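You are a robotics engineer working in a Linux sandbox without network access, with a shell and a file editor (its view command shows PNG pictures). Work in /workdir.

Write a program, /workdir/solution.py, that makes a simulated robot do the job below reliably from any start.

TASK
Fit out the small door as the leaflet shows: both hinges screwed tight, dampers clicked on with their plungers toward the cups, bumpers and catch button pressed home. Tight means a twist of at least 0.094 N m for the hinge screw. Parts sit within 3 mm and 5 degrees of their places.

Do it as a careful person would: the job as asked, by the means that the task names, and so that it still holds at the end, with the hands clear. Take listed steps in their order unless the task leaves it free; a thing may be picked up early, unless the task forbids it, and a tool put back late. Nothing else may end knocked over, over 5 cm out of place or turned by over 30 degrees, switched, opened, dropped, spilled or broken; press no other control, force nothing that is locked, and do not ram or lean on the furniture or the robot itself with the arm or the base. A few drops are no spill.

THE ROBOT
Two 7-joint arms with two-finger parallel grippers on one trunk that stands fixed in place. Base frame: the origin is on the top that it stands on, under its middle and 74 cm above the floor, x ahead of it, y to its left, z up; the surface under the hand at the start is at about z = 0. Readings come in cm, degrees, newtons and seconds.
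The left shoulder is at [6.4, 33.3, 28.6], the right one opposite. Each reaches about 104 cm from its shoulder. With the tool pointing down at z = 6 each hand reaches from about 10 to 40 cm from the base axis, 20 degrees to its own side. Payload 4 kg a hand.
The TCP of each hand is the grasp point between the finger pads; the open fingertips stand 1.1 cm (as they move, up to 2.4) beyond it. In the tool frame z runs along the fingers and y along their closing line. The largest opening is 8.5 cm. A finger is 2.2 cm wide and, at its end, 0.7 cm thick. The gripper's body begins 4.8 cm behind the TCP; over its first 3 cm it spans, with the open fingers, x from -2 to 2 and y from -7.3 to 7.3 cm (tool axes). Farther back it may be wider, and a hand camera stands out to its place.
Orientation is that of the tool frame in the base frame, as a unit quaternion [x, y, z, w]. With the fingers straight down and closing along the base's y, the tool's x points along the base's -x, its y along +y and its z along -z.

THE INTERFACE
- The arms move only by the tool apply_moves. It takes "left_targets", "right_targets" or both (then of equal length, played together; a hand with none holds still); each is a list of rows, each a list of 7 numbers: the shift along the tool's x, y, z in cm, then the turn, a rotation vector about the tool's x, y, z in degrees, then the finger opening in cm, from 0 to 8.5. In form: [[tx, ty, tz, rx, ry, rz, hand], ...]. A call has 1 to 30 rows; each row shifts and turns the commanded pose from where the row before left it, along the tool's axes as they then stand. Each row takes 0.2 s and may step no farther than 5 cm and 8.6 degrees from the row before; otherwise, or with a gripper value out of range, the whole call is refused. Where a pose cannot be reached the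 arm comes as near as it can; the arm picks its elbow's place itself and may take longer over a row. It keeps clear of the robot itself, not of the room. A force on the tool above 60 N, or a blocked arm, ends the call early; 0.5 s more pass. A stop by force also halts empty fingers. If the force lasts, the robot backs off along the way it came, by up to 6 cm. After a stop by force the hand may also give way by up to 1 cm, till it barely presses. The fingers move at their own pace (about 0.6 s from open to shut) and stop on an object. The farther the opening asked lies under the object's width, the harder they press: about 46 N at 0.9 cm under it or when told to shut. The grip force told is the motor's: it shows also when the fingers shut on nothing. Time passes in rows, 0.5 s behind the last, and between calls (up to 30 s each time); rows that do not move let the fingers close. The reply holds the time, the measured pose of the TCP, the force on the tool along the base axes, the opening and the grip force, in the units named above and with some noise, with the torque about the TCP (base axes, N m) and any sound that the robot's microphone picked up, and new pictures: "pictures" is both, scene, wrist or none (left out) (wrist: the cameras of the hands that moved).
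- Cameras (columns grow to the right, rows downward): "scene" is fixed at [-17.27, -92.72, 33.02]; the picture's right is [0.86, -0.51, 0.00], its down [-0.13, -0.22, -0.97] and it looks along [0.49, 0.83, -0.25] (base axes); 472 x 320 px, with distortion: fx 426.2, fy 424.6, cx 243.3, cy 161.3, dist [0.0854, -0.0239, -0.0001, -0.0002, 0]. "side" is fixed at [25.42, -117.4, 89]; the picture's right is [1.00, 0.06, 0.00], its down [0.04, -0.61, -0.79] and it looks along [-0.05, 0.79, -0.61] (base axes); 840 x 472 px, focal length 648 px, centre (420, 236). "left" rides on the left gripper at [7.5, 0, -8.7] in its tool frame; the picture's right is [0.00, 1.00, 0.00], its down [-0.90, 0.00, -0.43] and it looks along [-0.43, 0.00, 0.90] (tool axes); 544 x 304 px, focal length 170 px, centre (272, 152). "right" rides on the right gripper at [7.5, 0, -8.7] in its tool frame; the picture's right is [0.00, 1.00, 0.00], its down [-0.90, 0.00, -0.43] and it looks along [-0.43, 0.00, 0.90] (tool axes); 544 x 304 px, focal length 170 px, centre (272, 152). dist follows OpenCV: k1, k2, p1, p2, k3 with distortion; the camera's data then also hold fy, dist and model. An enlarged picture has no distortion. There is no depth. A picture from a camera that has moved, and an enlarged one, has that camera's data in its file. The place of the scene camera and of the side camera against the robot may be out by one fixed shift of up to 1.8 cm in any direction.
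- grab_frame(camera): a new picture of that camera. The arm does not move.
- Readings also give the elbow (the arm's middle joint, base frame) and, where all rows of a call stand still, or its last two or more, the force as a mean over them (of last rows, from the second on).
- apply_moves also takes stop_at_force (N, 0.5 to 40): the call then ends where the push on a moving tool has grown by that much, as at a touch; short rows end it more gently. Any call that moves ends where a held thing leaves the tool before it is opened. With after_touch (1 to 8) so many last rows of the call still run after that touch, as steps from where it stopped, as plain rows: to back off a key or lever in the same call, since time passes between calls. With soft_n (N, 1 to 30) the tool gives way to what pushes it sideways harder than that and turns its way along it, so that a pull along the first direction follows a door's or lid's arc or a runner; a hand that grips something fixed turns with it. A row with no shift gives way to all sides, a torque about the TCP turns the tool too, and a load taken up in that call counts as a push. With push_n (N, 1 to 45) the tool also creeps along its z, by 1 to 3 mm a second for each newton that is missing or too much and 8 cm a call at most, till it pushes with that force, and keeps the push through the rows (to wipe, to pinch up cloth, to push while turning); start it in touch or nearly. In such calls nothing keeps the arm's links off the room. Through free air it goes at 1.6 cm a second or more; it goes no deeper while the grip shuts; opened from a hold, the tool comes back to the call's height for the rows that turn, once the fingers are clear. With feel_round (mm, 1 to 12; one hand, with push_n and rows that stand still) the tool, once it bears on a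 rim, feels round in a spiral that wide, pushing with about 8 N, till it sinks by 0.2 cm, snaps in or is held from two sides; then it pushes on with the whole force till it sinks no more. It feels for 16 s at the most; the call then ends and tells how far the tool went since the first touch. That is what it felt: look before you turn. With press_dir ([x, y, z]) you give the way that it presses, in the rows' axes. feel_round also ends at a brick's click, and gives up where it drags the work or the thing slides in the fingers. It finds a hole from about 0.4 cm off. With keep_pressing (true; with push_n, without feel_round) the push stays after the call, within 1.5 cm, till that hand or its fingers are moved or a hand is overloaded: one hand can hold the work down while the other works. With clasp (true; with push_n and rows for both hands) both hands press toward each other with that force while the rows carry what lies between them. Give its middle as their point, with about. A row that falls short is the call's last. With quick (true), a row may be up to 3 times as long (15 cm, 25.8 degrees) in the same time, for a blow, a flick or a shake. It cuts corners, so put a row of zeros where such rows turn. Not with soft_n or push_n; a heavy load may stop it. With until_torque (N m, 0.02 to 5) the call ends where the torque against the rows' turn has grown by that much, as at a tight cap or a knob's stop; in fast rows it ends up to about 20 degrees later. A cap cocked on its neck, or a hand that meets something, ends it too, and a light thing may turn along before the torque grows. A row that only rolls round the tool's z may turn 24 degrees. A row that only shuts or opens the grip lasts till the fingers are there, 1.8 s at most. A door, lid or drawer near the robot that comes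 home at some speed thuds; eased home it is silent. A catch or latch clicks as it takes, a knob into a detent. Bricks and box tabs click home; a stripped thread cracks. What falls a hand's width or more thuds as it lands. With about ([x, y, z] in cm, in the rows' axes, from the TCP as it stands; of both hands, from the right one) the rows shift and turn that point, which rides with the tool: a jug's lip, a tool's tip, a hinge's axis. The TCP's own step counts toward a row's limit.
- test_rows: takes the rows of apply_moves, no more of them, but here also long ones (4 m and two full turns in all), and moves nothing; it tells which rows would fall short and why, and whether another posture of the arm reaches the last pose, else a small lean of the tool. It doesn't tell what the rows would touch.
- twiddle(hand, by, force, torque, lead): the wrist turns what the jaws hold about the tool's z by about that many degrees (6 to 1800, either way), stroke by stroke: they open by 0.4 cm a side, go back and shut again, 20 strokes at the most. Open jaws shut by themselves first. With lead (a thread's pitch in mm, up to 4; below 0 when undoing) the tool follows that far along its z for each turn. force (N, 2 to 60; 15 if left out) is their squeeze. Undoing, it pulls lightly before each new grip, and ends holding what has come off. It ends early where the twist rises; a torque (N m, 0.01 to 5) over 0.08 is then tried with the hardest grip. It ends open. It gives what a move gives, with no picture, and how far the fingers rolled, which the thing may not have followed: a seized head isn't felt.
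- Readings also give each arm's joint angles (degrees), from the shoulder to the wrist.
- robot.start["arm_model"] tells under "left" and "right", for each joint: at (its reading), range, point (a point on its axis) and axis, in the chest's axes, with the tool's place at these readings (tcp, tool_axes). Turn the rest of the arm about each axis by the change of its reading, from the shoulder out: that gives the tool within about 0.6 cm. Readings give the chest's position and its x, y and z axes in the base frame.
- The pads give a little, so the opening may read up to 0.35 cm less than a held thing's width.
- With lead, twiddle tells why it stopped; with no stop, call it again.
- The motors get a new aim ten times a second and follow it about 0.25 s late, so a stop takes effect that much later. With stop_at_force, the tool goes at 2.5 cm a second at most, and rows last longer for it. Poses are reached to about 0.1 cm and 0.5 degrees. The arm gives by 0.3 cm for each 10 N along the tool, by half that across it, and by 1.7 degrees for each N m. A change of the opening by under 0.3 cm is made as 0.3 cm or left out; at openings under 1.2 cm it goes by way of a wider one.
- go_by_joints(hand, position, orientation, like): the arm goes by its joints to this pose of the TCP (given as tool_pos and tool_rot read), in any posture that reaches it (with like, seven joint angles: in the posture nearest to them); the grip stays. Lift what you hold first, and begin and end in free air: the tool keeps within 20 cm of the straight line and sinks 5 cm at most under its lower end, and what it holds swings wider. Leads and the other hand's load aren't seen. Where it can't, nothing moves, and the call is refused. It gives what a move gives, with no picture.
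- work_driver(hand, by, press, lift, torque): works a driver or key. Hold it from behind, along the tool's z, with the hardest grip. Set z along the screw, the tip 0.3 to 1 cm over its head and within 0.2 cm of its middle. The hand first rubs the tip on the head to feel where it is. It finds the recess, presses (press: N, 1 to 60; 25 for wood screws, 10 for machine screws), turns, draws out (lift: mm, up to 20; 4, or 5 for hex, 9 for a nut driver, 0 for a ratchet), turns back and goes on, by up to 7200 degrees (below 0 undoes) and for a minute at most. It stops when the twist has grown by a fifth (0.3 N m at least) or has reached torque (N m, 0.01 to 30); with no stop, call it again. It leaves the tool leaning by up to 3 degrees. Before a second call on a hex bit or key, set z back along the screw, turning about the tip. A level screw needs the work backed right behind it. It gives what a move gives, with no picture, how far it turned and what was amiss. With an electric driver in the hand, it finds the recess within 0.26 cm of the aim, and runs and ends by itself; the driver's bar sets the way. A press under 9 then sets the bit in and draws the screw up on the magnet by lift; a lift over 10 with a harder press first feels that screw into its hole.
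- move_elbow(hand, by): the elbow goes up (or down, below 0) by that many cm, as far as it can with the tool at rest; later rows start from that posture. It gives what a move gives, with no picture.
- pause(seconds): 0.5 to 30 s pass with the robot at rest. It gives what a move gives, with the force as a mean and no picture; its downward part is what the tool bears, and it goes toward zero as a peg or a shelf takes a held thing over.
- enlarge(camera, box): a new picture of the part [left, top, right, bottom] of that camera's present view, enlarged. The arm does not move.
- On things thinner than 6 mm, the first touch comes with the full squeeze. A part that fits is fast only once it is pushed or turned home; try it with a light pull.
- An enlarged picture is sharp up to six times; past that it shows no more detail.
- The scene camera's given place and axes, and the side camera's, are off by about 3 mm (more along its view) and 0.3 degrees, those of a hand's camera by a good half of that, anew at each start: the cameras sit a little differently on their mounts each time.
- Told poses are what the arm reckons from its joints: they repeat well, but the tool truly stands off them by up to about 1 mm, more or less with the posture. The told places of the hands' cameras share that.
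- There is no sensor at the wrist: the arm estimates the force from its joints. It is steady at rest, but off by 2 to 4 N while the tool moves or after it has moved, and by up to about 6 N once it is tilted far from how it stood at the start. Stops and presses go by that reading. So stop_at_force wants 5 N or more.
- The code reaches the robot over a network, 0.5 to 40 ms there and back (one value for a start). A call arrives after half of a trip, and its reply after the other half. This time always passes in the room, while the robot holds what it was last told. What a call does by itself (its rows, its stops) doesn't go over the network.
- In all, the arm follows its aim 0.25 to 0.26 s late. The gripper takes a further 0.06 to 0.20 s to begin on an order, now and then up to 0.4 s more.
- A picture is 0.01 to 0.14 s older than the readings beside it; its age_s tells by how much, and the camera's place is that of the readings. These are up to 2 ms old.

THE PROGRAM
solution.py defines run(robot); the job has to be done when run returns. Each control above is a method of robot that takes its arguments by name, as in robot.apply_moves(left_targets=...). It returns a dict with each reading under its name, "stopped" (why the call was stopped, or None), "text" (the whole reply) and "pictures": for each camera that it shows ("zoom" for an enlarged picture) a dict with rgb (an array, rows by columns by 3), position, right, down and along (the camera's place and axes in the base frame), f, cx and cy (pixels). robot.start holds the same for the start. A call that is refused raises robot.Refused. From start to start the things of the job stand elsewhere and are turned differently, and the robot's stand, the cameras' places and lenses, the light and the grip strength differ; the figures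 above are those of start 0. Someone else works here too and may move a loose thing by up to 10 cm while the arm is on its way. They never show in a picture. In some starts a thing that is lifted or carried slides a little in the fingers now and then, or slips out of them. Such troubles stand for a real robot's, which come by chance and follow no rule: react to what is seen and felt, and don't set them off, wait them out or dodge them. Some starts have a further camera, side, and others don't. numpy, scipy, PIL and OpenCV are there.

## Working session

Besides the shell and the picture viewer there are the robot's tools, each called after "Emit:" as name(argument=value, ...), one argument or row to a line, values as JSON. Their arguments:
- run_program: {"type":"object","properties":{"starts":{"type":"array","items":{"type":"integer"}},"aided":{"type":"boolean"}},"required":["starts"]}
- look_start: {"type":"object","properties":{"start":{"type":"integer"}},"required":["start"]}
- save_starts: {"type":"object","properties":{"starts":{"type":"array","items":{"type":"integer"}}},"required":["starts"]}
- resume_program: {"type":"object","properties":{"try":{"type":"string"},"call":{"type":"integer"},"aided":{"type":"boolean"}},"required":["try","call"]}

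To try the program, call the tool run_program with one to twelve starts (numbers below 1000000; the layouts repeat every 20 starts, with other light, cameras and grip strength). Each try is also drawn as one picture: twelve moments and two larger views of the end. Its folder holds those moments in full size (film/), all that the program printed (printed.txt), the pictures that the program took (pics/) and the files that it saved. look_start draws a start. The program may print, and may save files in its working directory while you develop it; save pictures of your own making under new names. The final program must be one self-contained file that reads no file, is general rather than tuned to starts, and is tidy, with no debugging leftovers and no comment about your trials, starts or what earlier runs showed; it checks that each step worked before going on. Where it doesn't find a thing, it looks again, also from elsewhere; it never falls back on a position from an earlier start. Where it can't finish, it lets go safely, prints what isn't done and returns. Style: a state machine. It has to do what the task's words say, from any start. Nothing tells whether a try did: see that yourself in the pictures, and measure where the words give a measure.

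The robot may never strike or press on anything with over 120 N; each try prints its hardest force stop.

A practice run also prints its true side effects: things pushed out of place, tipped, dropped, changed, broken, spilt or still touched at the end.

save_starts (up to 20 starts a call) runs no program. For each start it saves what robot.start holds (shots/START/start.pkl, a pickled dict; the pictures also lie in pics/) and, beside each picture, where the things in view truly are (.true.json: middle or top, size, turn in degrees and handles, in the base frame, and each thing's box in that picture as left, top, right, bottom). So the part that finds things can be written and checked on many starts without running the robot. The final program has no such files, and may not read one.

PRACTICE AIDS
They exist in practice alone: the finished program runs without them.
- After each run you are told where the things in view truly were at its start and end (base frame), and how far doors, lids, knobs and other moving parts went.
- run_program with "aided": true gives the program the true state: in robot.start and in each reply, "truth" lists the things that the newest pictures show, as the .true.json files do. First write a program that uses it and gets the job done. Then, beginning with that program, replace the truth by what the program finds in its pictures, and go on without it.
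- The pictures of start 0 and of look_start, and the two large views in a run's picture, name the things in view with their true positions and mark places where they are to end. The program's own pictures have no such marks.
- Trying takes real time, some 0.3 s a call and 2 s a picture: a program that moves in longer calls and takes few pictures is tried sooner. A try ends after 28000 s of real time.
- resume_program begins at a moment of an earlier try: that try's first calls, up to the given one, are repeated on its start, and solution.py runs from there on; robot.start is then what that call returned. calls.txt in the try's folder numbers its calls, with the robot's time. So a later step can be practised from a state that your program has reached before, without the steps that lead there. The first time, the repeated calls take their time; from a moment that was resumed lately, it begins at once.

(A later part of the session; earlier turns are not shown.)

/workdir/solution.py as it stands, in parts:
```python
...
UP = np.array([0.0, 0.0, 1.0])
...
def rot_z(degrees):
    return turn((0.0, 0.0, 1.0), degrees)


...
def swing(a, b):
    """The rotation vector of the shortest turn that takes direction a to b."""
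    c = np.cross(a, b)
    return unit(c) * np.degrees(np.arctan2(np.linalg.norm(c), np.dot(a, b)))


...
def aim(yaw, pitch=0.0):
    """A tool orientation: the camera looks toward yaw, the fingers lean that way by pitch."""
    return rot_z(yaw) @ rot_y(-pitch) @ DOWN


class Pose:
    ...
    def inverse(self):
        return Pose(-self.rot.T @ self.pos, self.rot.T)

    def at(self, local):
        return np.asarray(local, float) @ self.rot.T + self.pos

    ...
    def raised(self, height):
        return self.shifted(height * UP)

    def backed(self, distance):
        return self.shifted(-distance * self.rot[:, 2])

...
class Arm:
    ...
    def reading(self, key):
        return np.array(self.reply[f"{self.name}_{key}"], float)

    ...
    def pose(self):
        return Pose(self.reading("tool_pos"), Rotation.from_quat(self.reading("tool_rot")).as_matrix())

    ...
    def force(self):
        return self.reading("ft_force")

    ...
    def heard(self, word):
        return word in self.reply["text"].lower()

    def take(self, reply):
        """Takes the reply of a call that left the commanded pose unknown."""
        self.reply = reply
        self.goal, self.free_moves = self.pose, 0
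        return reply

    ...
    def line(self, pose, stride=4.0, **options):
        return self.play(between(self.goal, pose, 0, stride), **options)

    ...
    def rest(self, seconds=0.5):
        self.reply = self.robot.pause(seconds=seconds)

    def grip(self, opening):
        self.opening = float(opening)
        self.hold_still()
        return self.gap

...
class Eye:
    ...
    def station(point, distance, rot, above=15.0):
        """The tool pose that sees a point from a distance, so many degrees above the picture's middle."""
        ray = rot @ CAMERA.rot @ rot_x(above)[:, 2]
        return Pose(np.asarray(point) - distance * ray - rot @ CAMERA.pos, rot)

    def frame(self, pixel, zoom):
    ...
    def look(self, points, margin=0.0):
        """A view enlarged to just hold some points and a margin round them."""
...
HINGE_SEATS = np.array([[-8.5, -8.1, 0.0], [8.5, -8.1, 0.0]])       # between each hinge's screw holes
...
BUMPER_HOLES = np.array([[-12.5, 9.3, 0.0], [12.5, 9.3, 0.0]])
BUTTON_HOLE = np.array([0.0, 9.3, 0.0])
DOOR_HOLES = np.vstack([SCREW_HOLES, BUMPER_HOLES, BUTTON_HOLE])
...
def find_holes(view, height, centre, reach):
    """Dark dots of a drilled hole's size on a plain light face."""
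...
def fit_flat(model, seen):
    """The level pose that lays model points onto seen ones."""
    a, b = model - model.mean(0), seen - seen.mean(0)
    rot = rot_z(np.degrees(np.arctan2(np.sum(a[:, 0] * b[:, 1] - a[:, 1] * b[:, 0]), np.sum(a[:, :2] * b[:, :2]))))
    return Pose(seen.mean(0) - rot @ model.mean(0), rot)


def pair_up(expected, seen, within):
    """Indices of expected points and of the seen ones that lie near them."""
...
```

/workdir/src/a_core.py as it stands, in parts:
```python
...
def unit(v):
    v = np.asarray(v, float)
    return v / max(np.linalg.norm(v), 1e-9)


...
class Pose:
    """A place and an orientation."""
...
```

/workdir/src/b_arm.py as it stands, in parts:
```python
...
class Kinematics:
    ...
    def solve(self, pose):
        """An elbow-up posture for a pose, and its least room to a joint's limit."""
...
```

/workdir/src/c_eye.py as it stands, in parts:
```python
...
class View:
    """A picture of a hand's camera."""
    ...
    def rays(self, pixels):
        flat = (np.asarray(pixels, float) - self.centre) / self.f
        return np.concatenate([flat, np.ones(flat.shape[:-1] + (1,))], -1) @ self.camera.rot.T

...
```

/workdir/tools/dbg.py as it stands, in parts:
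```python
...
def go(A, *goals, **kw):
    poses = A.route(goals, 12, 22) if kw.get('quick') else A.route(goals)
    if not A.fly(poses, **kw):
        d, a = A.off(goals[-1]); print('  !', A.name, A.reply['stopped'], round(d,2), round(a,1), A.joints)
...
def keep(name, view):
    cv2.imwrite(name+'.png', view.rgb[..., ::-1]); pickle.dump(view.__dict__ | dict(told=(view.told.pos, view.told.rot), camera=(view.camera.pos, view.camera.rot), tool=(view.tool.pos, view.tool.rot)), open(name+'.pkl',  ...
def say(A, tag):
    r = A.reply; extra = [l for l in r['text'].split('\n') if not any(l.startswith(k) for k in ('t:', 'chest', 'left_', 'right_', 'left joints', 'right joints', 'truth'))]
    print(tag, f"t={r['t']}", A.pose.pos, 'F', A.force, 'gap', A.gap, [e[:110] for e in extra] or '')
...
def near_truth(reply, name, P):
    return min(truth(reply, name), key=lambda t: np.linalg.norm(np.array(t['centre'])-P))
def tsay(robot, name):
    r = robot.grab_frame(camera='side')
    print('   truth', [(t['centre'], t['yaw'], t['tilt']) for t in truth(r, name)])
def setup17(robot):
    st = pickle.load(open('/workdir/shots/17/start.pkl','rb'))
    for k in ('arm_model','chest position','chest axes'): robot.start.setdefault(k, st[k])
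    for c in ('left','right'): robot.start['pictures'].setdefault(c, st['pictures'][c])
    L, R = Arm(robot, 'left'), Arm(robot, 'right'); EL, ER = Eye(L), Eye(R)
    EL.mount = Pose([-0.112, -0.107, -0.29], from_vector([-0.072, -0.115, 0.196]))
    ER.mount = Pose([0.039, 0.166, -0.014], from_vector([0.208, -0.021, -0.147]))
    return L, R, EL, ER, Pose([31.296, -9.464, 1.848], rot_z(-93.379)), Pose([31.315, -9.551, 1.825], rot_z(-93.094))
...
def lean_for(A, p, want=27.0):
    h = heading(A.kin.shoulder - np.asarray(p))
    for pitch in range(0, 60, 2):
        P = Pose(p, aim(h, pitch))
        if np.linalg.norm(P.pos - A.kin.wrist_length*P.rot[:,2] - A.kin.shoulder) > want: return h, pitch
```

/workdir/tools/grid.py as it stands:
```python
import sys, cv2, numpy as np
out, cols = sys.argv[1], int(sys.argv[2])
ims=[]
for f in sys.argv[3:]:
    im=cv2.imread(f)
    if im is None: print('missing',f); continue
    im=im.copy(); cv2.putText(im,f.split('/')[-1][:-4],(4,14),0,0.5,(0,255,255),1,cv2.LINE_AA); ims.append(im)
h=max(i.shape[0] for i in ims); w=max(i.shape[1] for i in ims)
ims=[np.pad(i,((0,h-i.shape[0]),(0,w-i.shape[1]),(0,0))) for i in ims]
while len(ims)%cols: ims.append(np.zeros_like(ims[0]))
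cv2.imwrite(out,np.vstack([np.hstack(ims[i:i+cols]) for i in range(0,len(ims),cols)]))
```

Emit:
resume_program(
  try="009_start17",
  call=86,
  aided=true,
)

```text
start 17: the program crashed; ended at 230 s after 34 calls; force stops 0; side effects: none; picture: runs/011_start17/film.png
truly, at the start (base frame, cm): small door middle [31.3, -9.5, 1.0], turned -93.0 degrees; soft-close hinge middle [36.6, 25.3, 2.4], turned -101.0 degrees; soft-close hinge middle [35.0, 17.0, 2.4], turned -101.0 degrees; clip-on damper middle [26.7, 27.1, 3.7], turned -101.0 degrees; clip-on damper middle [25.2, 18.9, 3.7], turned -101.0 degrees; hinge screw middle [16.7, -34.5, 0.3], turned -96.0 degrees; hinge screw middle [23.3, -37.3, 2.3], turned -91.0 degrees; hinge screw middle [23.2, -41.3, 2.3], turned -91.0 degrees; hinge screw middle [23.7, -51.5, 0.3], turned -149.0 degrees; push-in bumper middle [27.2, -29.9, 0.6], turned 97.0 degrees; push-in bumper middle [28.5, -39.3, 2.3], turned -91.0 degrees; catch button middle [28.5, -44.3, 2.3], turned -91.0 degrees; electric cross screwdriver middle [42.7, -35.7, 15.9], turned -86.0 degrees; cross screwdriver middle [43.4, -44.2, 10.1], turned -86.0 degrees; way bar (green end pushed in: it drives in; red: o middle [42.2, -35.7, 10.8], slid to 0.5 (shut -0.5, open 0.5); electric cross screwdriver shaft middle [42.8, -35.6, 5.5], turned to 0.0 degrees (shut 0.0, open 360.0)
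truly, at the end (base frame, cm): small door middle [31.4, -9.7, 1.0], turned -93.0 degrees; soft-close hinge middle [20.2, -0.7, 2.1], turned -93.0 degrees; soft-close hinge middle [19.4, -17.7, 2.2], turned -92.0 degrees; clip-on damper middle [26.7, 27.1, 3.7], turned -101.0 degrees; clip-on damper middle [25.2, 18.9, 3.7], turned -101.0 degrees; hinge screw middle [16.7, -34.5, 0.3], turned -96.0 degrees; hinge screw middle [22.8, -20.2, 2.7], turned -70.0 degrees; hinge screw middle [23.7, -51.5, 0.3], turned -149.0 degrees; push-in bumper middle [28.5, -39.3, 2.3], turned -91.0 degrees; catch button middle [28.5, -44.3, 2.3], turned -91.0 degrees; cross screwdriver middle [43.1, -43.9, 10.1], turned -84.0 degrees; hinge board middle [32.2, 21.8, 1.7], turned -101.0 degrees; electric cross screwdriver shaft middle [46.6, -35.5, 7.0], turned to -4912.1 degrees (shut 0.0, open 360.0); way bar (green end pushed in: it drives in; red: o middle [49.6, -31.3, 5.5], slid to 0.5 (shut -0.5, open 0.5); tool block middle [42.7, -39.8, 3.5], turned -84.0 degrees; electric cross screwdriver middle [51.6, -26.8, 4.1], turned -120.0 degrees
truly, parts that move: way bar (green end pushed in: it drives in; red: o slides from -5 (shut) to 5 (open) mm: 5 at the start, 5 to 5 on the way, 5 at the end; electric cross screwdriver shaft turns from 0 (shut) to 360 (open) degrees: 0 at the start, -4912.1 to 0 on the way, -4912.1 at the end
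.89]
right_tool_pos: [25.68, -18.79, 21.46]
right_tool_rot: [0.993, -0.038, -0.072, -0.083]
right_ft_force: [-1.1, -1.1, -8.1]
right_wrist_torque: [0.37, -0.27, -0.13]
right_finger_gap: 4.2
right_grasp_force: 46.9
right_joint angles: [-45.1, 5.7, -68.4, 125.1, -8.3, 56.4, -23.0]
right_elbow: [7.9, -36.22, 70.53]
chest position: [-0.0, 0.01, 28.57]
chest axes: [[1.0, 0.0, -0.0001], [0.0, 1.0, 0.0], [0.0001, 0.0, 1.0]]
heard: click
turned: 0.0
stopped: the twist has grown
driven t=134.5 [ 25.68 -18.79  21.46] F [-1.1 -1.1 -8.1] gap 4.2 ['heard: click', 'turned: 0.0', 'stopped: the twist has grown']
   truth [([16.7, -34.5, 0.3], -96.0, 80), ([23.0, -15.4, 1.6], 83.0, 0), ([22.8, -20.2, 2.7], -70.0, 0), ([23.7, -51.5, 0.3], -149.0, 80)]
[-22.9 -14.1 -47.4 127.  -11.7  63.3  68.7]
  ! left None 0.69 3.2 [ 91.9  32.4  47.7 112.2 -74.6  49.3 -77.6]
49.0, -78.9]
left_elbow: [5.7, 9.9, 63.8]
right_tool_pos: [19.87, -23.69, 21.63]
right_tool_rot: [0.721, 0.686, 0.093, -0.029]
right_ft_force: [-1.5, -2.8, -4.3]
right_wrist_torque: [0.39, -0.19, 0.05]
right_finger_gap: 4.2
right_grasp_force: 47.0
right_joint angles: [-12.4, -23.3, -18.5, 141.1, -19.9, 56.4, 92.6]
right_elbow: [-10.58, -29.91, 67.1]
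chest position: [-0.0, 0.01, 28.57]
chest axes: [[1.0, 0.0, 0.0], [0.0, 1.0, 0.0], [0.0, 0.0, 1.0]]
turned: 0.0
stopped: the bit has found no recess
driven t=218.4 [ 19.87 -23.69  21.63] F [-1.5 -2.8 -4.3] gap 4.2 ['turned: 0.0', 'stopped: the bit has found no recess']
   truth [([16.7, -34.5, 0.3], -96.0, 80), ([23.0, -15.4, 1.6], 83.0, 0), ([22.8, -20.2, 2.7], -70.0, 0), ([23.7, -51.5, 0.3], -149.0, 80)]
back t=227.7 [ 42.72 -35.54  26.71] F [-0.7 -0.7 -2.5] gap 4.2 ['stopped in row 2 (right hand): the force on the tool changed by as much as was asked; the commanded pose now l']
Traceback (most recent call last):
  File "solution.py", line 609, in run
    R.line(G, stride=1, stop_at_force=12); say(R,'back'); R.grip(6); R.line(R.goal.raised(8)); tsay(robot,'elec')
                                                                                               ~~~~^^^^^^^^^^^^^^
  File "solution.py", line 565, in tsay
    print('   truth', [(t['centre'], t['yaw'], t['tilt']) for t in truth(r, name)])
                                     ~^^^^^^^
KeyError: 'yaw'
```

```bash
cd /workdir; cat runs/011_start17/printed.txt | cut -c1-250 | head -40; tail -30 runs/011_start17/calls.txt | cut -c1-200; python tools/grid.py view/a.png 2 runs/011_start17/drv_over0.png runs/011_start17/drv_side0.png runs/011_start17/drv_done0.png runs/011_start17/drv_over1.png runs/011_start17/drv_side1.png runs/011_start17/drv_done1.png runs/011_start17/drv_back.png
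```

```text
gripped t=92.1 [ 42.8  -35.61  20.34] F [-0.7 -2.3 -1.4] gap 4.2 
lifted t=93.8 [ 42.74 -35.55  29.27] F [ 0.1 -1.1 -3.1] gap 4.2 
[-48.3 -18.2 -74.4 121.3 -19.3  65.1 -20.1]
  ! left None 1.1 3.3 [ 88.3  25.4  49.3 126.4 -84.9  47.8 -58. ]
ft_elbow: [6.72, 13.61, 65.89]
right_tool_pos: [25.68, -18.79, 21.46]
right_tool_rot: [0.993, -0.038, -0.072, -0.083]
right_ft_force: [-1.1, -1.1, -8.1]
right_wrist_torque: [0.37, -0.27, -0.13]
right_finger_gap: 4.2
right_grasp_force: 46.9
right_joint angles: [-45.1, 5.7, -68.4, 125.1, -8.3, 56.4, -23.0]
right_elbow: [7.9, -36.22, 70.53]
chest position: [-0.0, 0.01, 28.57]
chest axes: [[1.0, 0.0, -0.0001], [0.0, 1.0, 0.0], [0.0001, 0.0, 1.0]]
heard: click
turned: 0.0
stopped: the twist has grown
driven t=134.5 [ 25.68 -18.79  21.46] F [-1.1 -1.1 -8.1] gap 4.2 ['heard: click', 'turned: 0.0', 'stopped: the twist has grown']
   truth [([16.7, -34.5, 0.3], -96.0, 80), ([23.0, -15.4, 1.6], 83.0, 0), ([22.8, -20.2, 2.7], -70.0, 0), ([23.7, -51.5, 0.3], -149.0, 80)]
[-22.9 -14.1 -47.4 127.  -11.7  63.3  68.7]
  ! left None 0.69 3.2 [ 91.9  32.4  47.7 112.2 -74.6  49.3 -77.6]
49.0, -78.9]
left_elbow: [5.7, 9.9, 63.8]
right_tool_pos: [19.87, -23.69, 21.63]
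right_tool_rot: [0.721, 0.686, 0.093, -0.029]
right_ft_force: [-1.5, -2.8, -4.3]
right_wrist_torque: [0.39, -0.19, 0.05]
right_finger_gap: 4.2
right_grasp_force: 47.0
right_joint angles: [-12.4, -23.3, -18.5, 141.1, -19.9, 56.4, 92.6]
right_elbow: [-10.58, -29.91, 67.1]
chest position: [-0.0, 0.01, 28.57]
chest axes: [[1.0, 0.0, 0.0], [0.0, 1.0, 0.0], [0.0, 0.0, 1.0]]
turned: 0.0
stopped: the bit has found no recess
driven t=218.4 [ 19.87 -23.69  21.63] F [-1.5 -2.8 -4.3] gap 4.2 ['turned: 0.0', 'stopped: the bit has found no recess']
   truth [([16.7, -34.5, 0.3], -96.0, 80), ([23.0, -15.4, 1.6], 83.0, 0), ([22.8, -20.2, 2.7], -70.0, 0), ([23.7, -51.5, 0.3], -149.0, 80)]
back t=227.7 [ 42.72 -35.54  26.71] F [-0.7 -0.7 -2.5] gap 4.2 ['stopped in row 2 (right hand): the force on the tool changed by as much as was asked; the commanded pose now l']
Traceback (most recent call last):
91 92.1 s apply_moves
92 93.8 s apply_moves
93 96.4 s apply_moves
94 97.4 s pause
95 97.4 s enlarge
96 103.2 s apply_moves
97 104.2 s pause
98 104.2 s enlarge
99 134.5 s work_driver
100 134.5 s enlarge
101 135.3 s apply_moves
102 135.3 s grab_frame
103 139.0 s apply_moves
104 140.0 s pause
105 140.1 s enlarge
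106 141.0 s apply_moves
107 142.0 s pause
108 142.0 s enlarge
109 218.4 s work_driver
110 218.4 s enlarge
111 219.1 s apply_moves
112 219.2 s grab_frame
113 221.8 s apply_moves
114 225.3 s apply_moves
115 226.3 s pause
116 226.3 s enlarge
117 227.7 s apply_moves
118 228.6 s apply_moves
119 229.5 s apply_moves
120 229.5 s grab_frame
```

View /workdir/view/a.png

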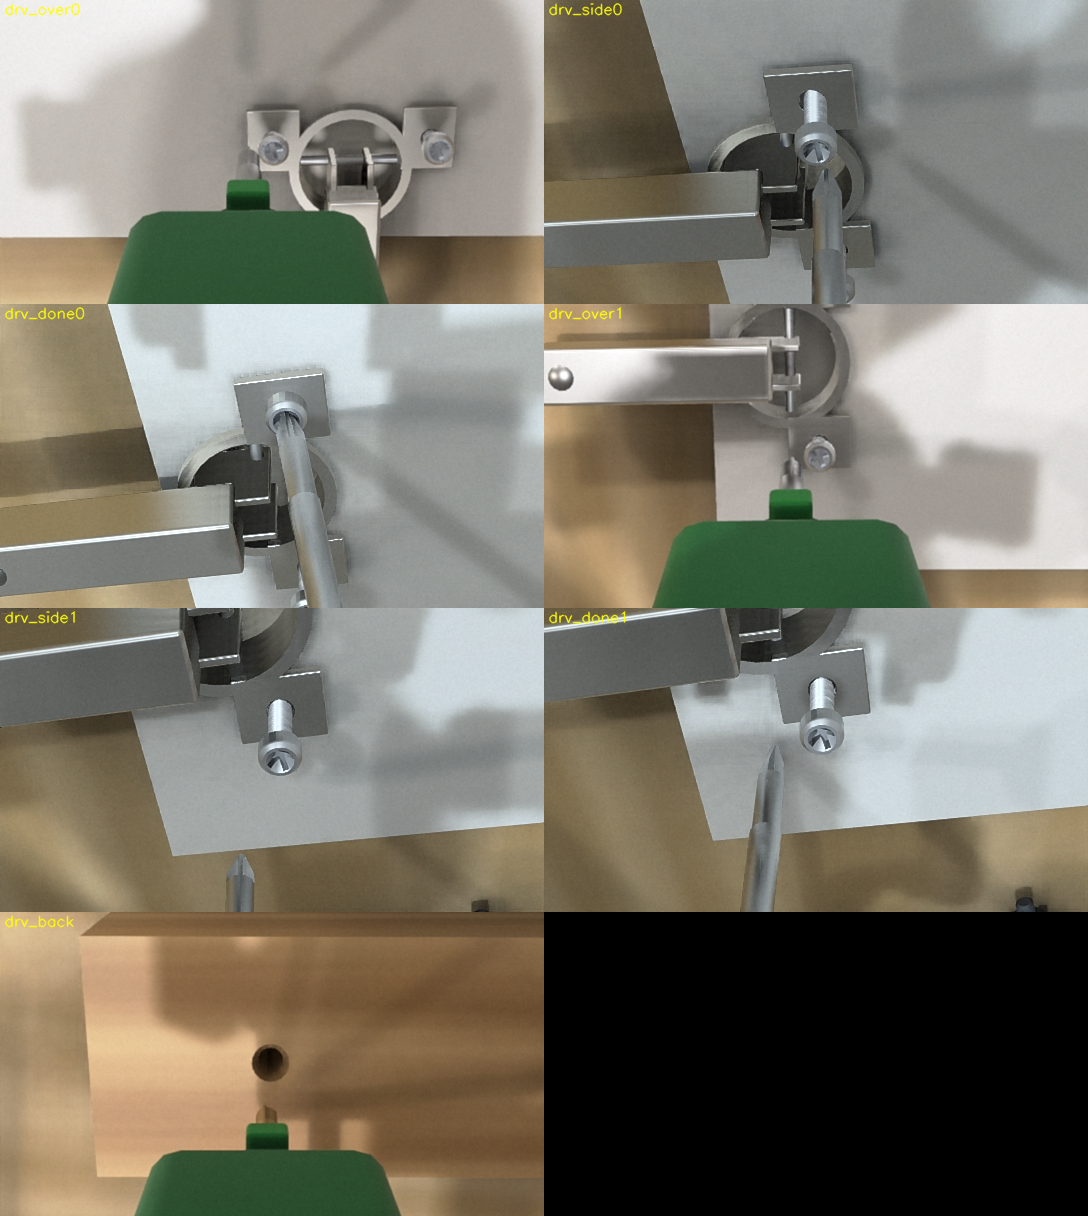

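View /workdir/runs/011_start17/film.png

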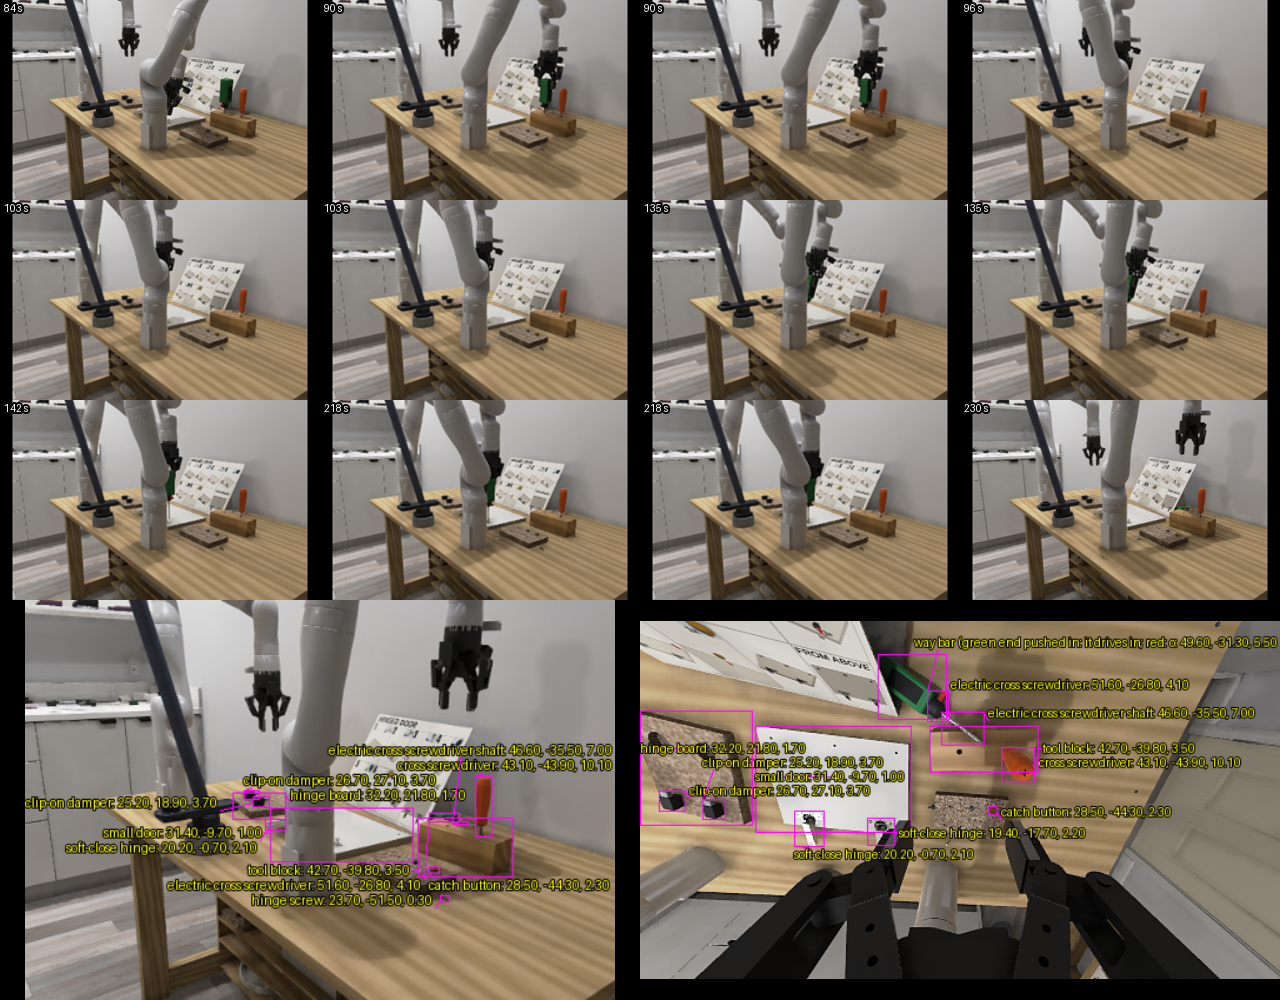

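```bash
cd /workdir; cat > tools/lv.py <<'E'
import pickle, numpy as np, cv2, glob, sys
exec(''.join(open(f).read() for f in sorted(glob.glob('/workdir/src/[a-d]_*.py'))))
np.set_printoptions(precision=2, suppress=True, linewidth=160)
def load(f):
    d = pickle.load(open(f,'rb')); v = View.__new__(View); v.__dict__.update(d)
    for k in ('told','camera','tool'): setattr(v,k,Pose(*d[k]))
    return v
def tri(*obs):
    A=np.zeros((3,3)); b=np.zeros(3)
    for v,p in obs:
        r=unit(v.rays(np.array(p,float))); M=np.eye(3)-np.outer(r,r); A+=M; b+=M@v.camera.pos
    return np.linalg.solve(A,b)
E
python - <<'E'
exec(open('tools/lv.py').read())
ims=[]
for r,n,c in [('010','drv_over0',(272,160)),('011','drv_over0',(250,160)),('011','drv_over1',(248,160)),('011','drv_back',(268,185))]:
    v=load(f'runs/{r}_start17/{n}.pkl'); print(v.f, v.centre)
    im=v.rgb[c[1]-40:c[1]+40,c[0]-50:c[0]+50,::-1]; ims.append(cv2.resize(im,None,fx=5,fy=5,interpolation=cv2.INTER_CUBIC))
cv2.imwrite('view/a.png',np.vstack([np.hstack(ims[:2]),np.hstack(ims[2:])]))
E
```

```text
1020.1 [271.8 351.2]
1019.8 [250.8 349.1]
1019.8 [251.4 352.1]
1020.1 [271.2 354.2]
```

View /workdir/view/a.png

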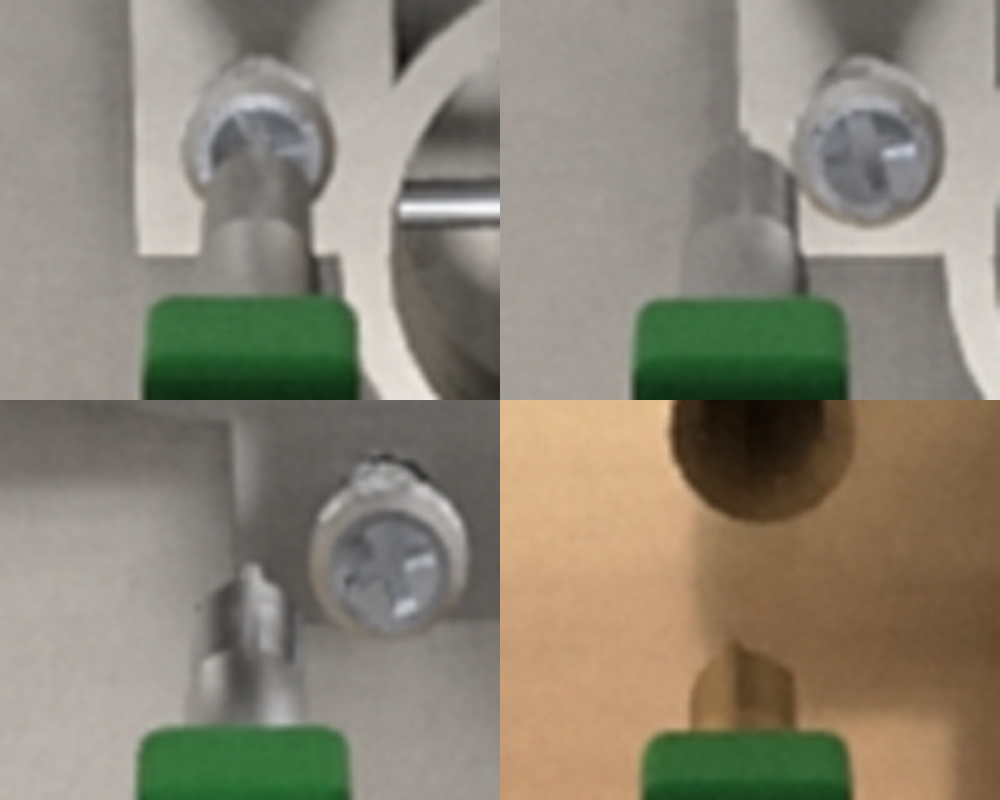

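```bash
cd /workdir; cat > tools/e7.py <<'E'

def run(robot):
    L, R, EL, ER, dl, dr = setup17(robot)
    R.opening = R.gap; L.opening = L.gap
    rot = aim(-176)
    G = Pose([42.72,-35.66,20.3], rot)
    R.opening = 6.0
    go(R, R.goal.raised(14), Pose([34,-30,32],rot), G.raised(7))
    go(R, G); R.grip(0.0); say(R,'gripped')
    R.line(G.raised(9), stride=1.5); say(R,'lifted')
    tip = np.array([0,0,20.3-0.6])
    for k, s in enumerate(([23.0,-15.28,3.67],[22.68,-20.1,3.62])):
        rot = aim(dr.yaw-90+90*k)
        Q = Pose(np.array(s)+[0,0,0.6]-rot@tip, rot)
        go(R, R.goal.raised(1), Q.raised(5), Q); R.rest(); say(R, 'over'); print(R.reading('wrist_torque'))
        keep(f'drv_over{k}', ER.look(s, 2.5))
        R.take(robot.work_driver(hand='right', by=3600, press=(20,10)[k], lift=4, torque=0.3)); say(R,'driven')
        print('   tip', R.pose.at(tip), 'lean', swing(-UP, R.pose.rot[:,2]), R.reading('wrist_torque'))
        keep(f'drv_done{k}', ER.look(s, 2.0))
        R.line(R.goal.backed(2)); tsay(robot,'hinge screw')
    go(R, R.goal.raised(8), G.raised(9), G.raised(7.0)); R.rest(); keep('drv_back', ER.look([42.8,-35.6,7], 3))
E
cat src/[a-d]_*.py tools/dbg.py tools/e7.py > solution.py
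```

```text
(no output)
```

Emit:
resume_program(
  try="009_start17",
  call=86,
  aided=true,
)

```text
start 17: the program ran to its end; ended at 157 s after 21 calls; force stops 0; side effects: fit tools power is still touched; picture: runs/012_start17/film.png
truly, at the start (base frame, cm): small door middle [31.3, -9.5, 1.0], turned -93.0 degrees; soft-close hinge middle [36.6, 25.3, 2.4], turned -101.0 degrees; soft-close hinge middle [35.0, 17.0, 2.4], turned -101.0 degrees; clip-on damper middle [26.7, 27.1, 3.7], turned -101.0 degrees; clip-on damper middle [25.2, 18.9, 3.7], turned -101.0 degrees; hinge screw middle [16.7, -34.5, 0.3], turned -96.0 degrees; hinge screw middle [23.3, -37.3, 2.3], turned -91.0 degrees; hinge screw middle [23.2, -41.3, 2.3], turned -91.0 degrees; hinge screw middle [23.7, -51.5, 0.3], turned -149.0 degrees; push-in bumper middle [27.2, -29.9, 0.6], turned 97.0 degrees; push-in bumper middle [28.5, -39.3, 2.3], turned -91.0 degrees; catch button middle [28.5, -44.3, 2.3], turned -91.0 degrees; electric cross screwdriver middle [42.7, -35.7, 15.9], turned -86.0 degrees; cross screwdriver middle [43.4, -44.2, 10.1], turned -86.0 degrees; way bar (green end pushed in: it drives in; red: o middle [42.2, -35.7, 10.8], slid to 0.5 (shut -0.5, open 0.5); electric cross screwdriver shaft middle [42.8, -35.6, 5.5], turned to 0.0 degrees (shut 0.0, open 360.0)
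truly, at the end (base frame, cm): small door middle [31.0, -10.2, 1.0], turned -94.0 degrees; soft-close hinge middle [19.9, -0.9, 2.1], turned -94.0 degrees; soft-close hinge middle [18.9, -18.0, 2.2], turned -93.0 degrees; clip-on damper middle [26.7, 27.1, 3.7], turned -101.0 degrees; clip-on damper middle [25.2, 18.9, 3.7], turned -101.0 degrees; hinge screw middle [16.7, -34.5, 0.3], turned -96.0 degrees; hinge screw middle [23.7, -51.5, 0.3], turned -149.0 degrees; push-in bumper middle [28.5, -39.3, 2.3], turned -91.0 degrees; catch button middle [28.5, -44.3, 2.3], turned -91.0 degrees; electric cross screwdriver middle [42.6, -35.7, 23.0], turned -86.0 degrees; way bar (green end pushed in: it drives in; red: o middle [42.2, -35.7, 17.9], slid to 0.5 (shut -0.5, open 0.5); electric cross screwdriver shaft middle [42.7, -35.6, 12.6], turned to -4159.7 degrees (shut 0.0, open 360.0); cross screwdriver middle [43.4, -44.2, 10.1], turned -86.0 degrees; tool block middle [43.1, -39.8, 3.5], turned -86.0 degrees; hinge board middle [32.2, 21.8, 1.7], turned -101.0 degrees; screw board middle [25.7, -39.3, 1.1], turned -91.0 degrees
truly, parts that move: way bar (green end pushed in: it drives in; red: o slides from -5 (shut) to 5 (open) mm: 5 at the start, 5 to 5 on the way, 5 at the end; electric cross screwdriver shaft turns from 0 (shut) to 360 (open) degrees: 0 at the start, -4159.7 to 0 on the way, -4159.7 at the end
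gripped t=90.9 [ 42.76 -35.56  20.27] F [ 1.1 -1.   0.8] gap 4.2 
lifted t=92.8 [ 42.77 -35.57  29.33] F [ 0.7 -2.9 -4.5] gap 4.2 
over t=96.5 [ 23.05 -15.24  24.  ] F [-1.   0.  -1.2] gap 4.2 
[-0.04 -0.14  0.07]
driven t=119.7 [ 22.75 -15.34  21.87] F [ 1.6 -1.5 -6.8] gap 4.2 ['heard: click', 'turned: 0.0', 'stopped: the twist has grown']
   tip [ 22.87 -15.34   2.17] lean [-0.   -0.34  0.  ] [0.24 0.08 0.05]
   truth [([16.7, -34.5, 0.3], -96.0, 80), ([22.9, -15.2, 1.6], 77.0, 0), ([22.6, -20.0, 2.7], -70.0, 0), ([23.7, -51.5, 0.3], -149.0, 80)]
over t=125.0 [ 22.66 -20.04  24.02] F [-0.6 -1.  -2.7] gap 4.2 
[ 0.11 -0.11  0.1 ]
driven t=151.9 [ 22.4  -20.08  21.88] F [ 1.1 -1.3 -7.3] gap 4.2 ['heard: click', 'turned: 0.0', 'stopped: the twist has grown']
   tip [ 22.65 -20.11   2.18] lean [-0.09 -0.73  0.  ] [0.34 0.12 0.22]
   truth [([16.7, -34.5, 0.3], -96.0, 80), ([22.9, -15.1, 3.3], 77.0, 5), ([22.6, -19.9, 3.7], 86.0, 5), ([23.7, -51.5, 0.3], -149.0, 80)]
```

```bash
cd /workdir; python -c "
import json
t=json.load(open('shots/17/pics/000_left.true.json')); print(t.keys()); print({k:v for k,v in t.items() if k!='things'}); print(t['things'][:3])"; ls start0 start0/pics view; tail -12 runs/012_start17/calls.txt; ls runs/00[2-8]*/ | head -120 | tr '\n' ' '
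```

```text
dict_keys(['time_s', 'things'])
{'time_s': 0.0}
[{'name': 'small door', 'centre': [31.3, -9.5, 1.0], 'size': [30.0, 22.6, 1.9], 'yaw': -93.0, 'tilt': 0, 'foot_top_z': [0.0, 1.9], 'box': [105, 0, 298, 141]}, {'name': 'soft-close hinge', 'centre': [36.6, 25.3, 2.4], 'size': [6.3, 8.9, 3.0], 'yaw': -101.0, 'tilt': 3, 'foot_top_z': [0.6, 4.1], 'box': [367, 84, 412, 133]}, {'name': 'soft-close hinge', 'centre': [35.0, 17.0, 2.4], 'size': [6.3, 8.9, 3.0], 'yaw': -101.0, 'tilt': 3, 'foot_top_z': [0.6, 4.1], 'box': [328, 75, 368, 126]}]
start0:
pics

start0/pics:
000_left.json
000_left.png
000_right.json
000_right.png
000_scene.json
000_scene.png
000_side.json
000_side.png

view:
a.png
side0.png
side1.png
96 120.5 s apply_moves
97 120.5 s grab_frame
98 124.0 s apply_moves
99 125.0 s pause
100 125.0 s enlarge
101 151.9 s work_driver
102 151.9 s enlarge
103 152.6 s apply_moves
104 152.6 s grab_frame
105 156.0 s apply_moves
106 157.0 s pause
107 157.0 s enlarge
runs/002_start1/: calls.txt film film.png pics printed.txt solution.py  runs/003_start1/: bumper.pkl bumper.png button.pkl button.png calls.txt cup_top.pkl cup_top.png damper_side.pkl damper_side.png damper_top.pkl damper_top.png driver.pkl driver.png film film.png hinge2_top.pkl hinge2_top.png hinge_side.pkl hinge_side.png hinge_top.pkl hinge_top.png leaf.pkl leaf.png leaflet.png pics printed.txt screw.pkl screw.png solution.py tray.pkl tray.png  runs/004_start1/: cL0.pkl cL0.png cL1.pkl cL1.png cL2.pkl cL2.png cL3.pkl cL3.png cL4.pkl cL4.png cL5.pkl cL5.png cR0.pkl cR0.png cR1.pkl cR1.png cR2.pkl cR2.png cR3.pkl cR3.png calls.txt dL0.pkl dL0.png dL1.pkl dL1.png dL2.pkl dL2.png dL3.pkl dL3.png dR0.pkl dR0.png dR1.pkl dR1.png dR2.pkl dR2.png dR3.pkl dR3.png film film.png h0.pkl h0.png h0z.pkl h0z.png h1.pkl h1.png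 h1_0.pkl h1_0.png h1_4.pkl h1_4.png h1_8.pkl h1_8.png h1z.pkl h1z.png pics printed.txt solution.py  runs/005_start0/: calls.txt film film.png front_0.pkl front_0.png front_2.pkl front_2.png front_4.pkl front_4.png front_8.pkl front_8.png front_all.pkl front_all.png pics printed.txt side_all.pkl side_all.png side_z.pkl side_z.png solution.py 
```

View /workdir/runs/003_start1/leaflet.png

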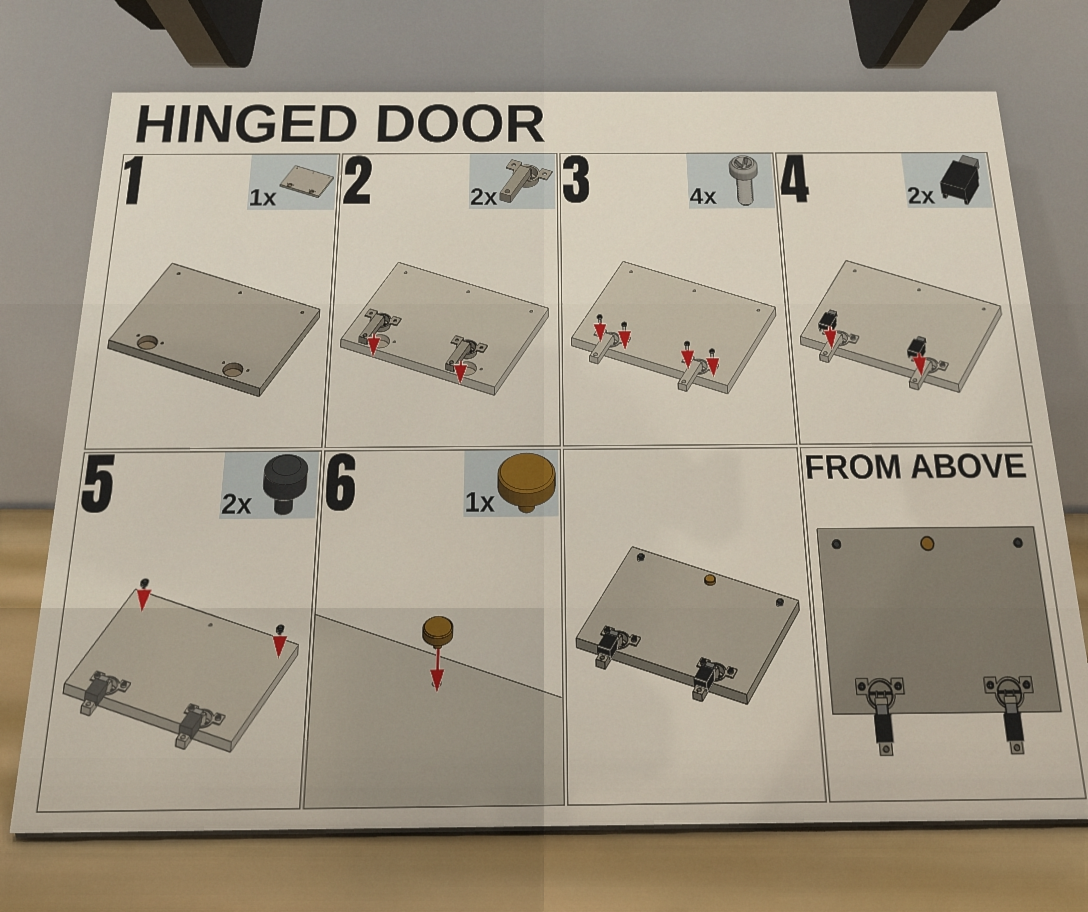

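```bash
cd /workdir; python tools/grid.py view/a.png 3 runs/003_start1/{damper_side,damper_top,bumper,button,screw,tray}.png
```

```text
(no output)
```

View /workdir/view/a.png

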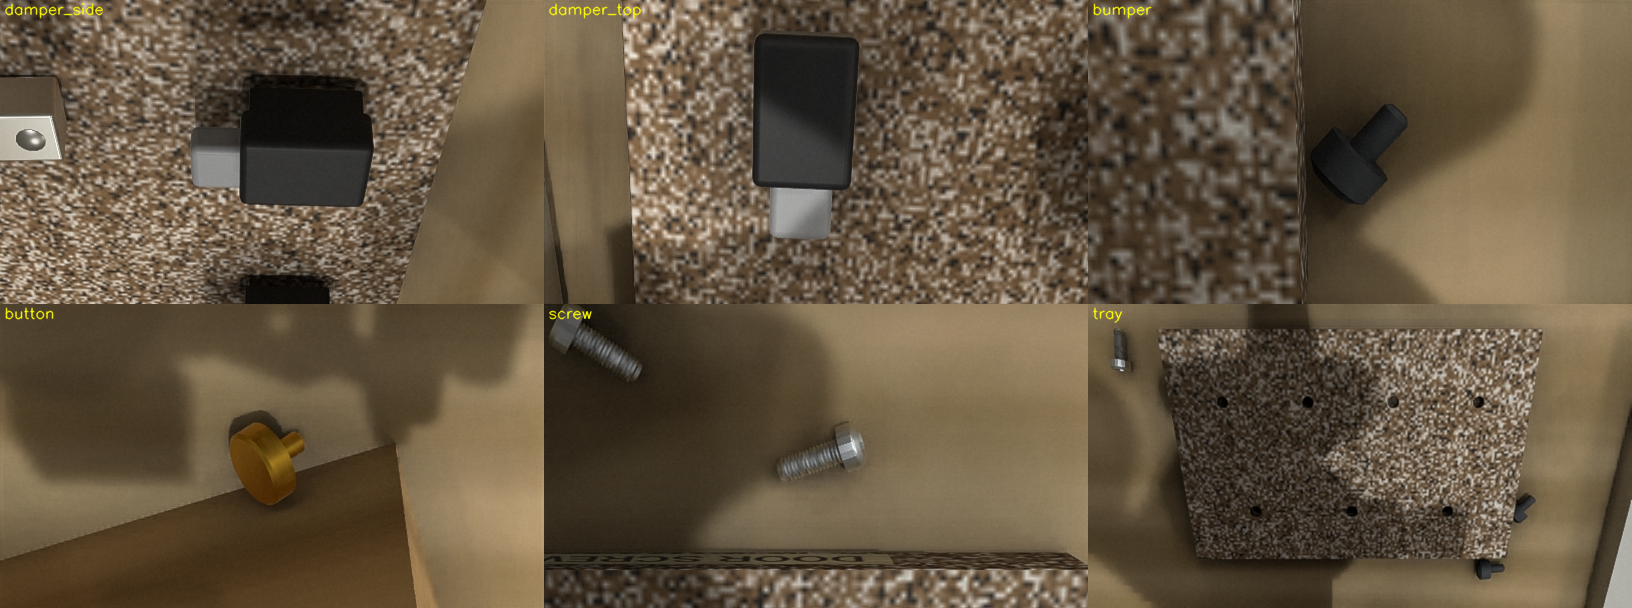

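```bash
cd /workdir; sed -i "s/for t in truth(r, name)\])/for t in truth(r, name) if 'yaw' in t])/" tools/dbg.py; cat > tools/e8.py <<'E'

def steps(A, Q, dzs, limit):
    for dz in dzs:
        A.line(Q.raised(dz), stride=0.1); print('   ', round(dz,2), A.pose.pos-Q.pos, A.force, 'CLICK' if A.heard('click') else '')
        if A.force[2] > limit or A.heard('click'): break

def run(robot):
    L, R, EL, ER, dl, dr = setup17(robot)
    R.opening = 0.0; L.opening = 4.0
    print(R.reading('wrist_torque'), R.force)
    for a in (-1,-1,-1):
        R.line(R.goal @ Pose([0,0,0], rot_z(a))); print(R.reading('wrist_torque'), R.force)
    for k in range(3):
        R.line(R.goal.backed(0.4), stride=0.2); print(R.force); tsay(robot,'small')
    rot = aim(-176); G = Pose([42.76,-35.58,20.3], rot)
    go(R, R.goal.raised(8), G.raised(9), G.raised(7.0))
    R.line(G, stride=1, stop_at_force=12); say(R,'back'); R.grip(6); R.line(R.goal.raised(8)); tsay(robot,'elec')
    go(R, Pose([30,-45,32], rot))
    go(L, EL.station([50,-20,5], 22, aim(0, 50), 10)); L.rest(); keep('leaf', EL.frame([0,0],1)); keep('leafz', EL.look([49,-25,4.5],4))
    go(L, L.goal.raised(6), Pose([30,10,25], aim(0)))
    d = near_truth(robot.grab_frame(camera='side'), 'small door', np.zeros(3)); print(d)
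    go(L, EL.station(dl.pos, 28, aim(0), 10)); L.rest(); v = EL.look(dl.at(DOOR_HOLES), 1.5); keep('door', v)
    h = find_holes(v, dl.pos[2], dl.pos, 19); a, b = pair_up(dl.at(DOOR_HOLES), h, 1.0); print(a)
    dl2 = fit_flat(DOOR_HOLES[a], h[b]); print(dl2.pos, dl2.yaw); dr = dr @ (dl.inverse() @ dl2); dl = dl2
    D = Pose([25.2,18.9,3.7], rot_z(-11)) @ Pose([-0.67,0,0.4])
    Gd = Pose([0,0,2.37-0.35], aim(0))
    go(L, (D@Gd).raised(8), (D@Gd).raised(2.5)); go(L, D@Gd); L.grip(0.5); say(L,'gripped'); L.line((D@Gd).raised(3), stride=0.5); say(L,'lifted')
    S = dl @ Pose(HINGE_SEATS[1]+[0,0,0.25], rot_z(-90)) @ Pose([4.9,0,1.53+0.6], rot_z(180))
    go(L, (D@Gd).raised(8), (S@Gd).raised(8), (S@Gd).raised(1.5)); L.rest(); keep('d_over', EL.look(S.pos, 3))
    steps(L, S@Gd, np.arange(1.0,-1.6,-0.2), 35); say(L,'pressed'); keep('d_in', EL.look(S.pos, 3))
    L.line(L.goal.raised(0.3)); L.grip(4); L.line(L.goal.raised(4)); tsay(robot,'clip'); tsay(robot,'soft'); L.rest(); keep('d_free', EL.look(S.pos, 3))
    go(L, L.goal.raised(8), Pose([32,25,25], aim(0)))
    for name, s, hole, head in (('push', [28.5,-39.3,2.3], dr.at(BUMPER_HOLES[1]), 0.7), ('catch', [28.5,-44.3,2.3], dr.at(BUTTON_HOLE), 0.6)):
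        s = np.array(s); h, pitch = lean_for(R, s+[0,0,2.5]); print(h, pitch)
        rot = aim(h, pitch); top = np.array([s[0], s[1], 2.4+head]); grip = np.array([0,0,2.4-0.5])
        P = Pose(top - rot@grip, rot); R.opening = 3.0
        go(R, P.raised(25), P.backed(3)); go(R, P); R.grip(0.0); R.line(P.raised(2.5), stride=0.5); say(R,'lifted')
        Q = Pose(hole+[0,0,head+0.9]-rot@grip, rot)
        go(R, P.raised(25), Q.raised(25), Q.raised(0.4)); R.rest(); keep(f'{name}_over', ER.look(hole+[0,0,0.8], 1.5))
        steps(R, Q, np.arange(0.1,-1.0,-0.1), 6)
        keep(f'{name}_in', ER.look(hole+[0,0,0.8], 1.5))
        R.line(R.goal.raised(0.15)); R.grip(3); R.line(R.goal.raised(3)); R.rest(); keep(f'{name}_free', ER.look(hole+[0,0,0.8], 1.5)); tsay(robot,name)
        R.grip(0); Q = Pose(hole+[0,0,head+2.4], aim(h)); go(R, Q.raised(1.3))
        steps(R, Q, np.arange(0.8,-1.4,-0.2), 40)
        R.line(R.goal.raised(3)); tsay(robot,name); R.opening = 3.0
        go(R, R.goal.raised(22))
E
cat src/[a-d]_*.py tools/dbg.py tools/e8.py > solution.py
```

```text
(no output)
```

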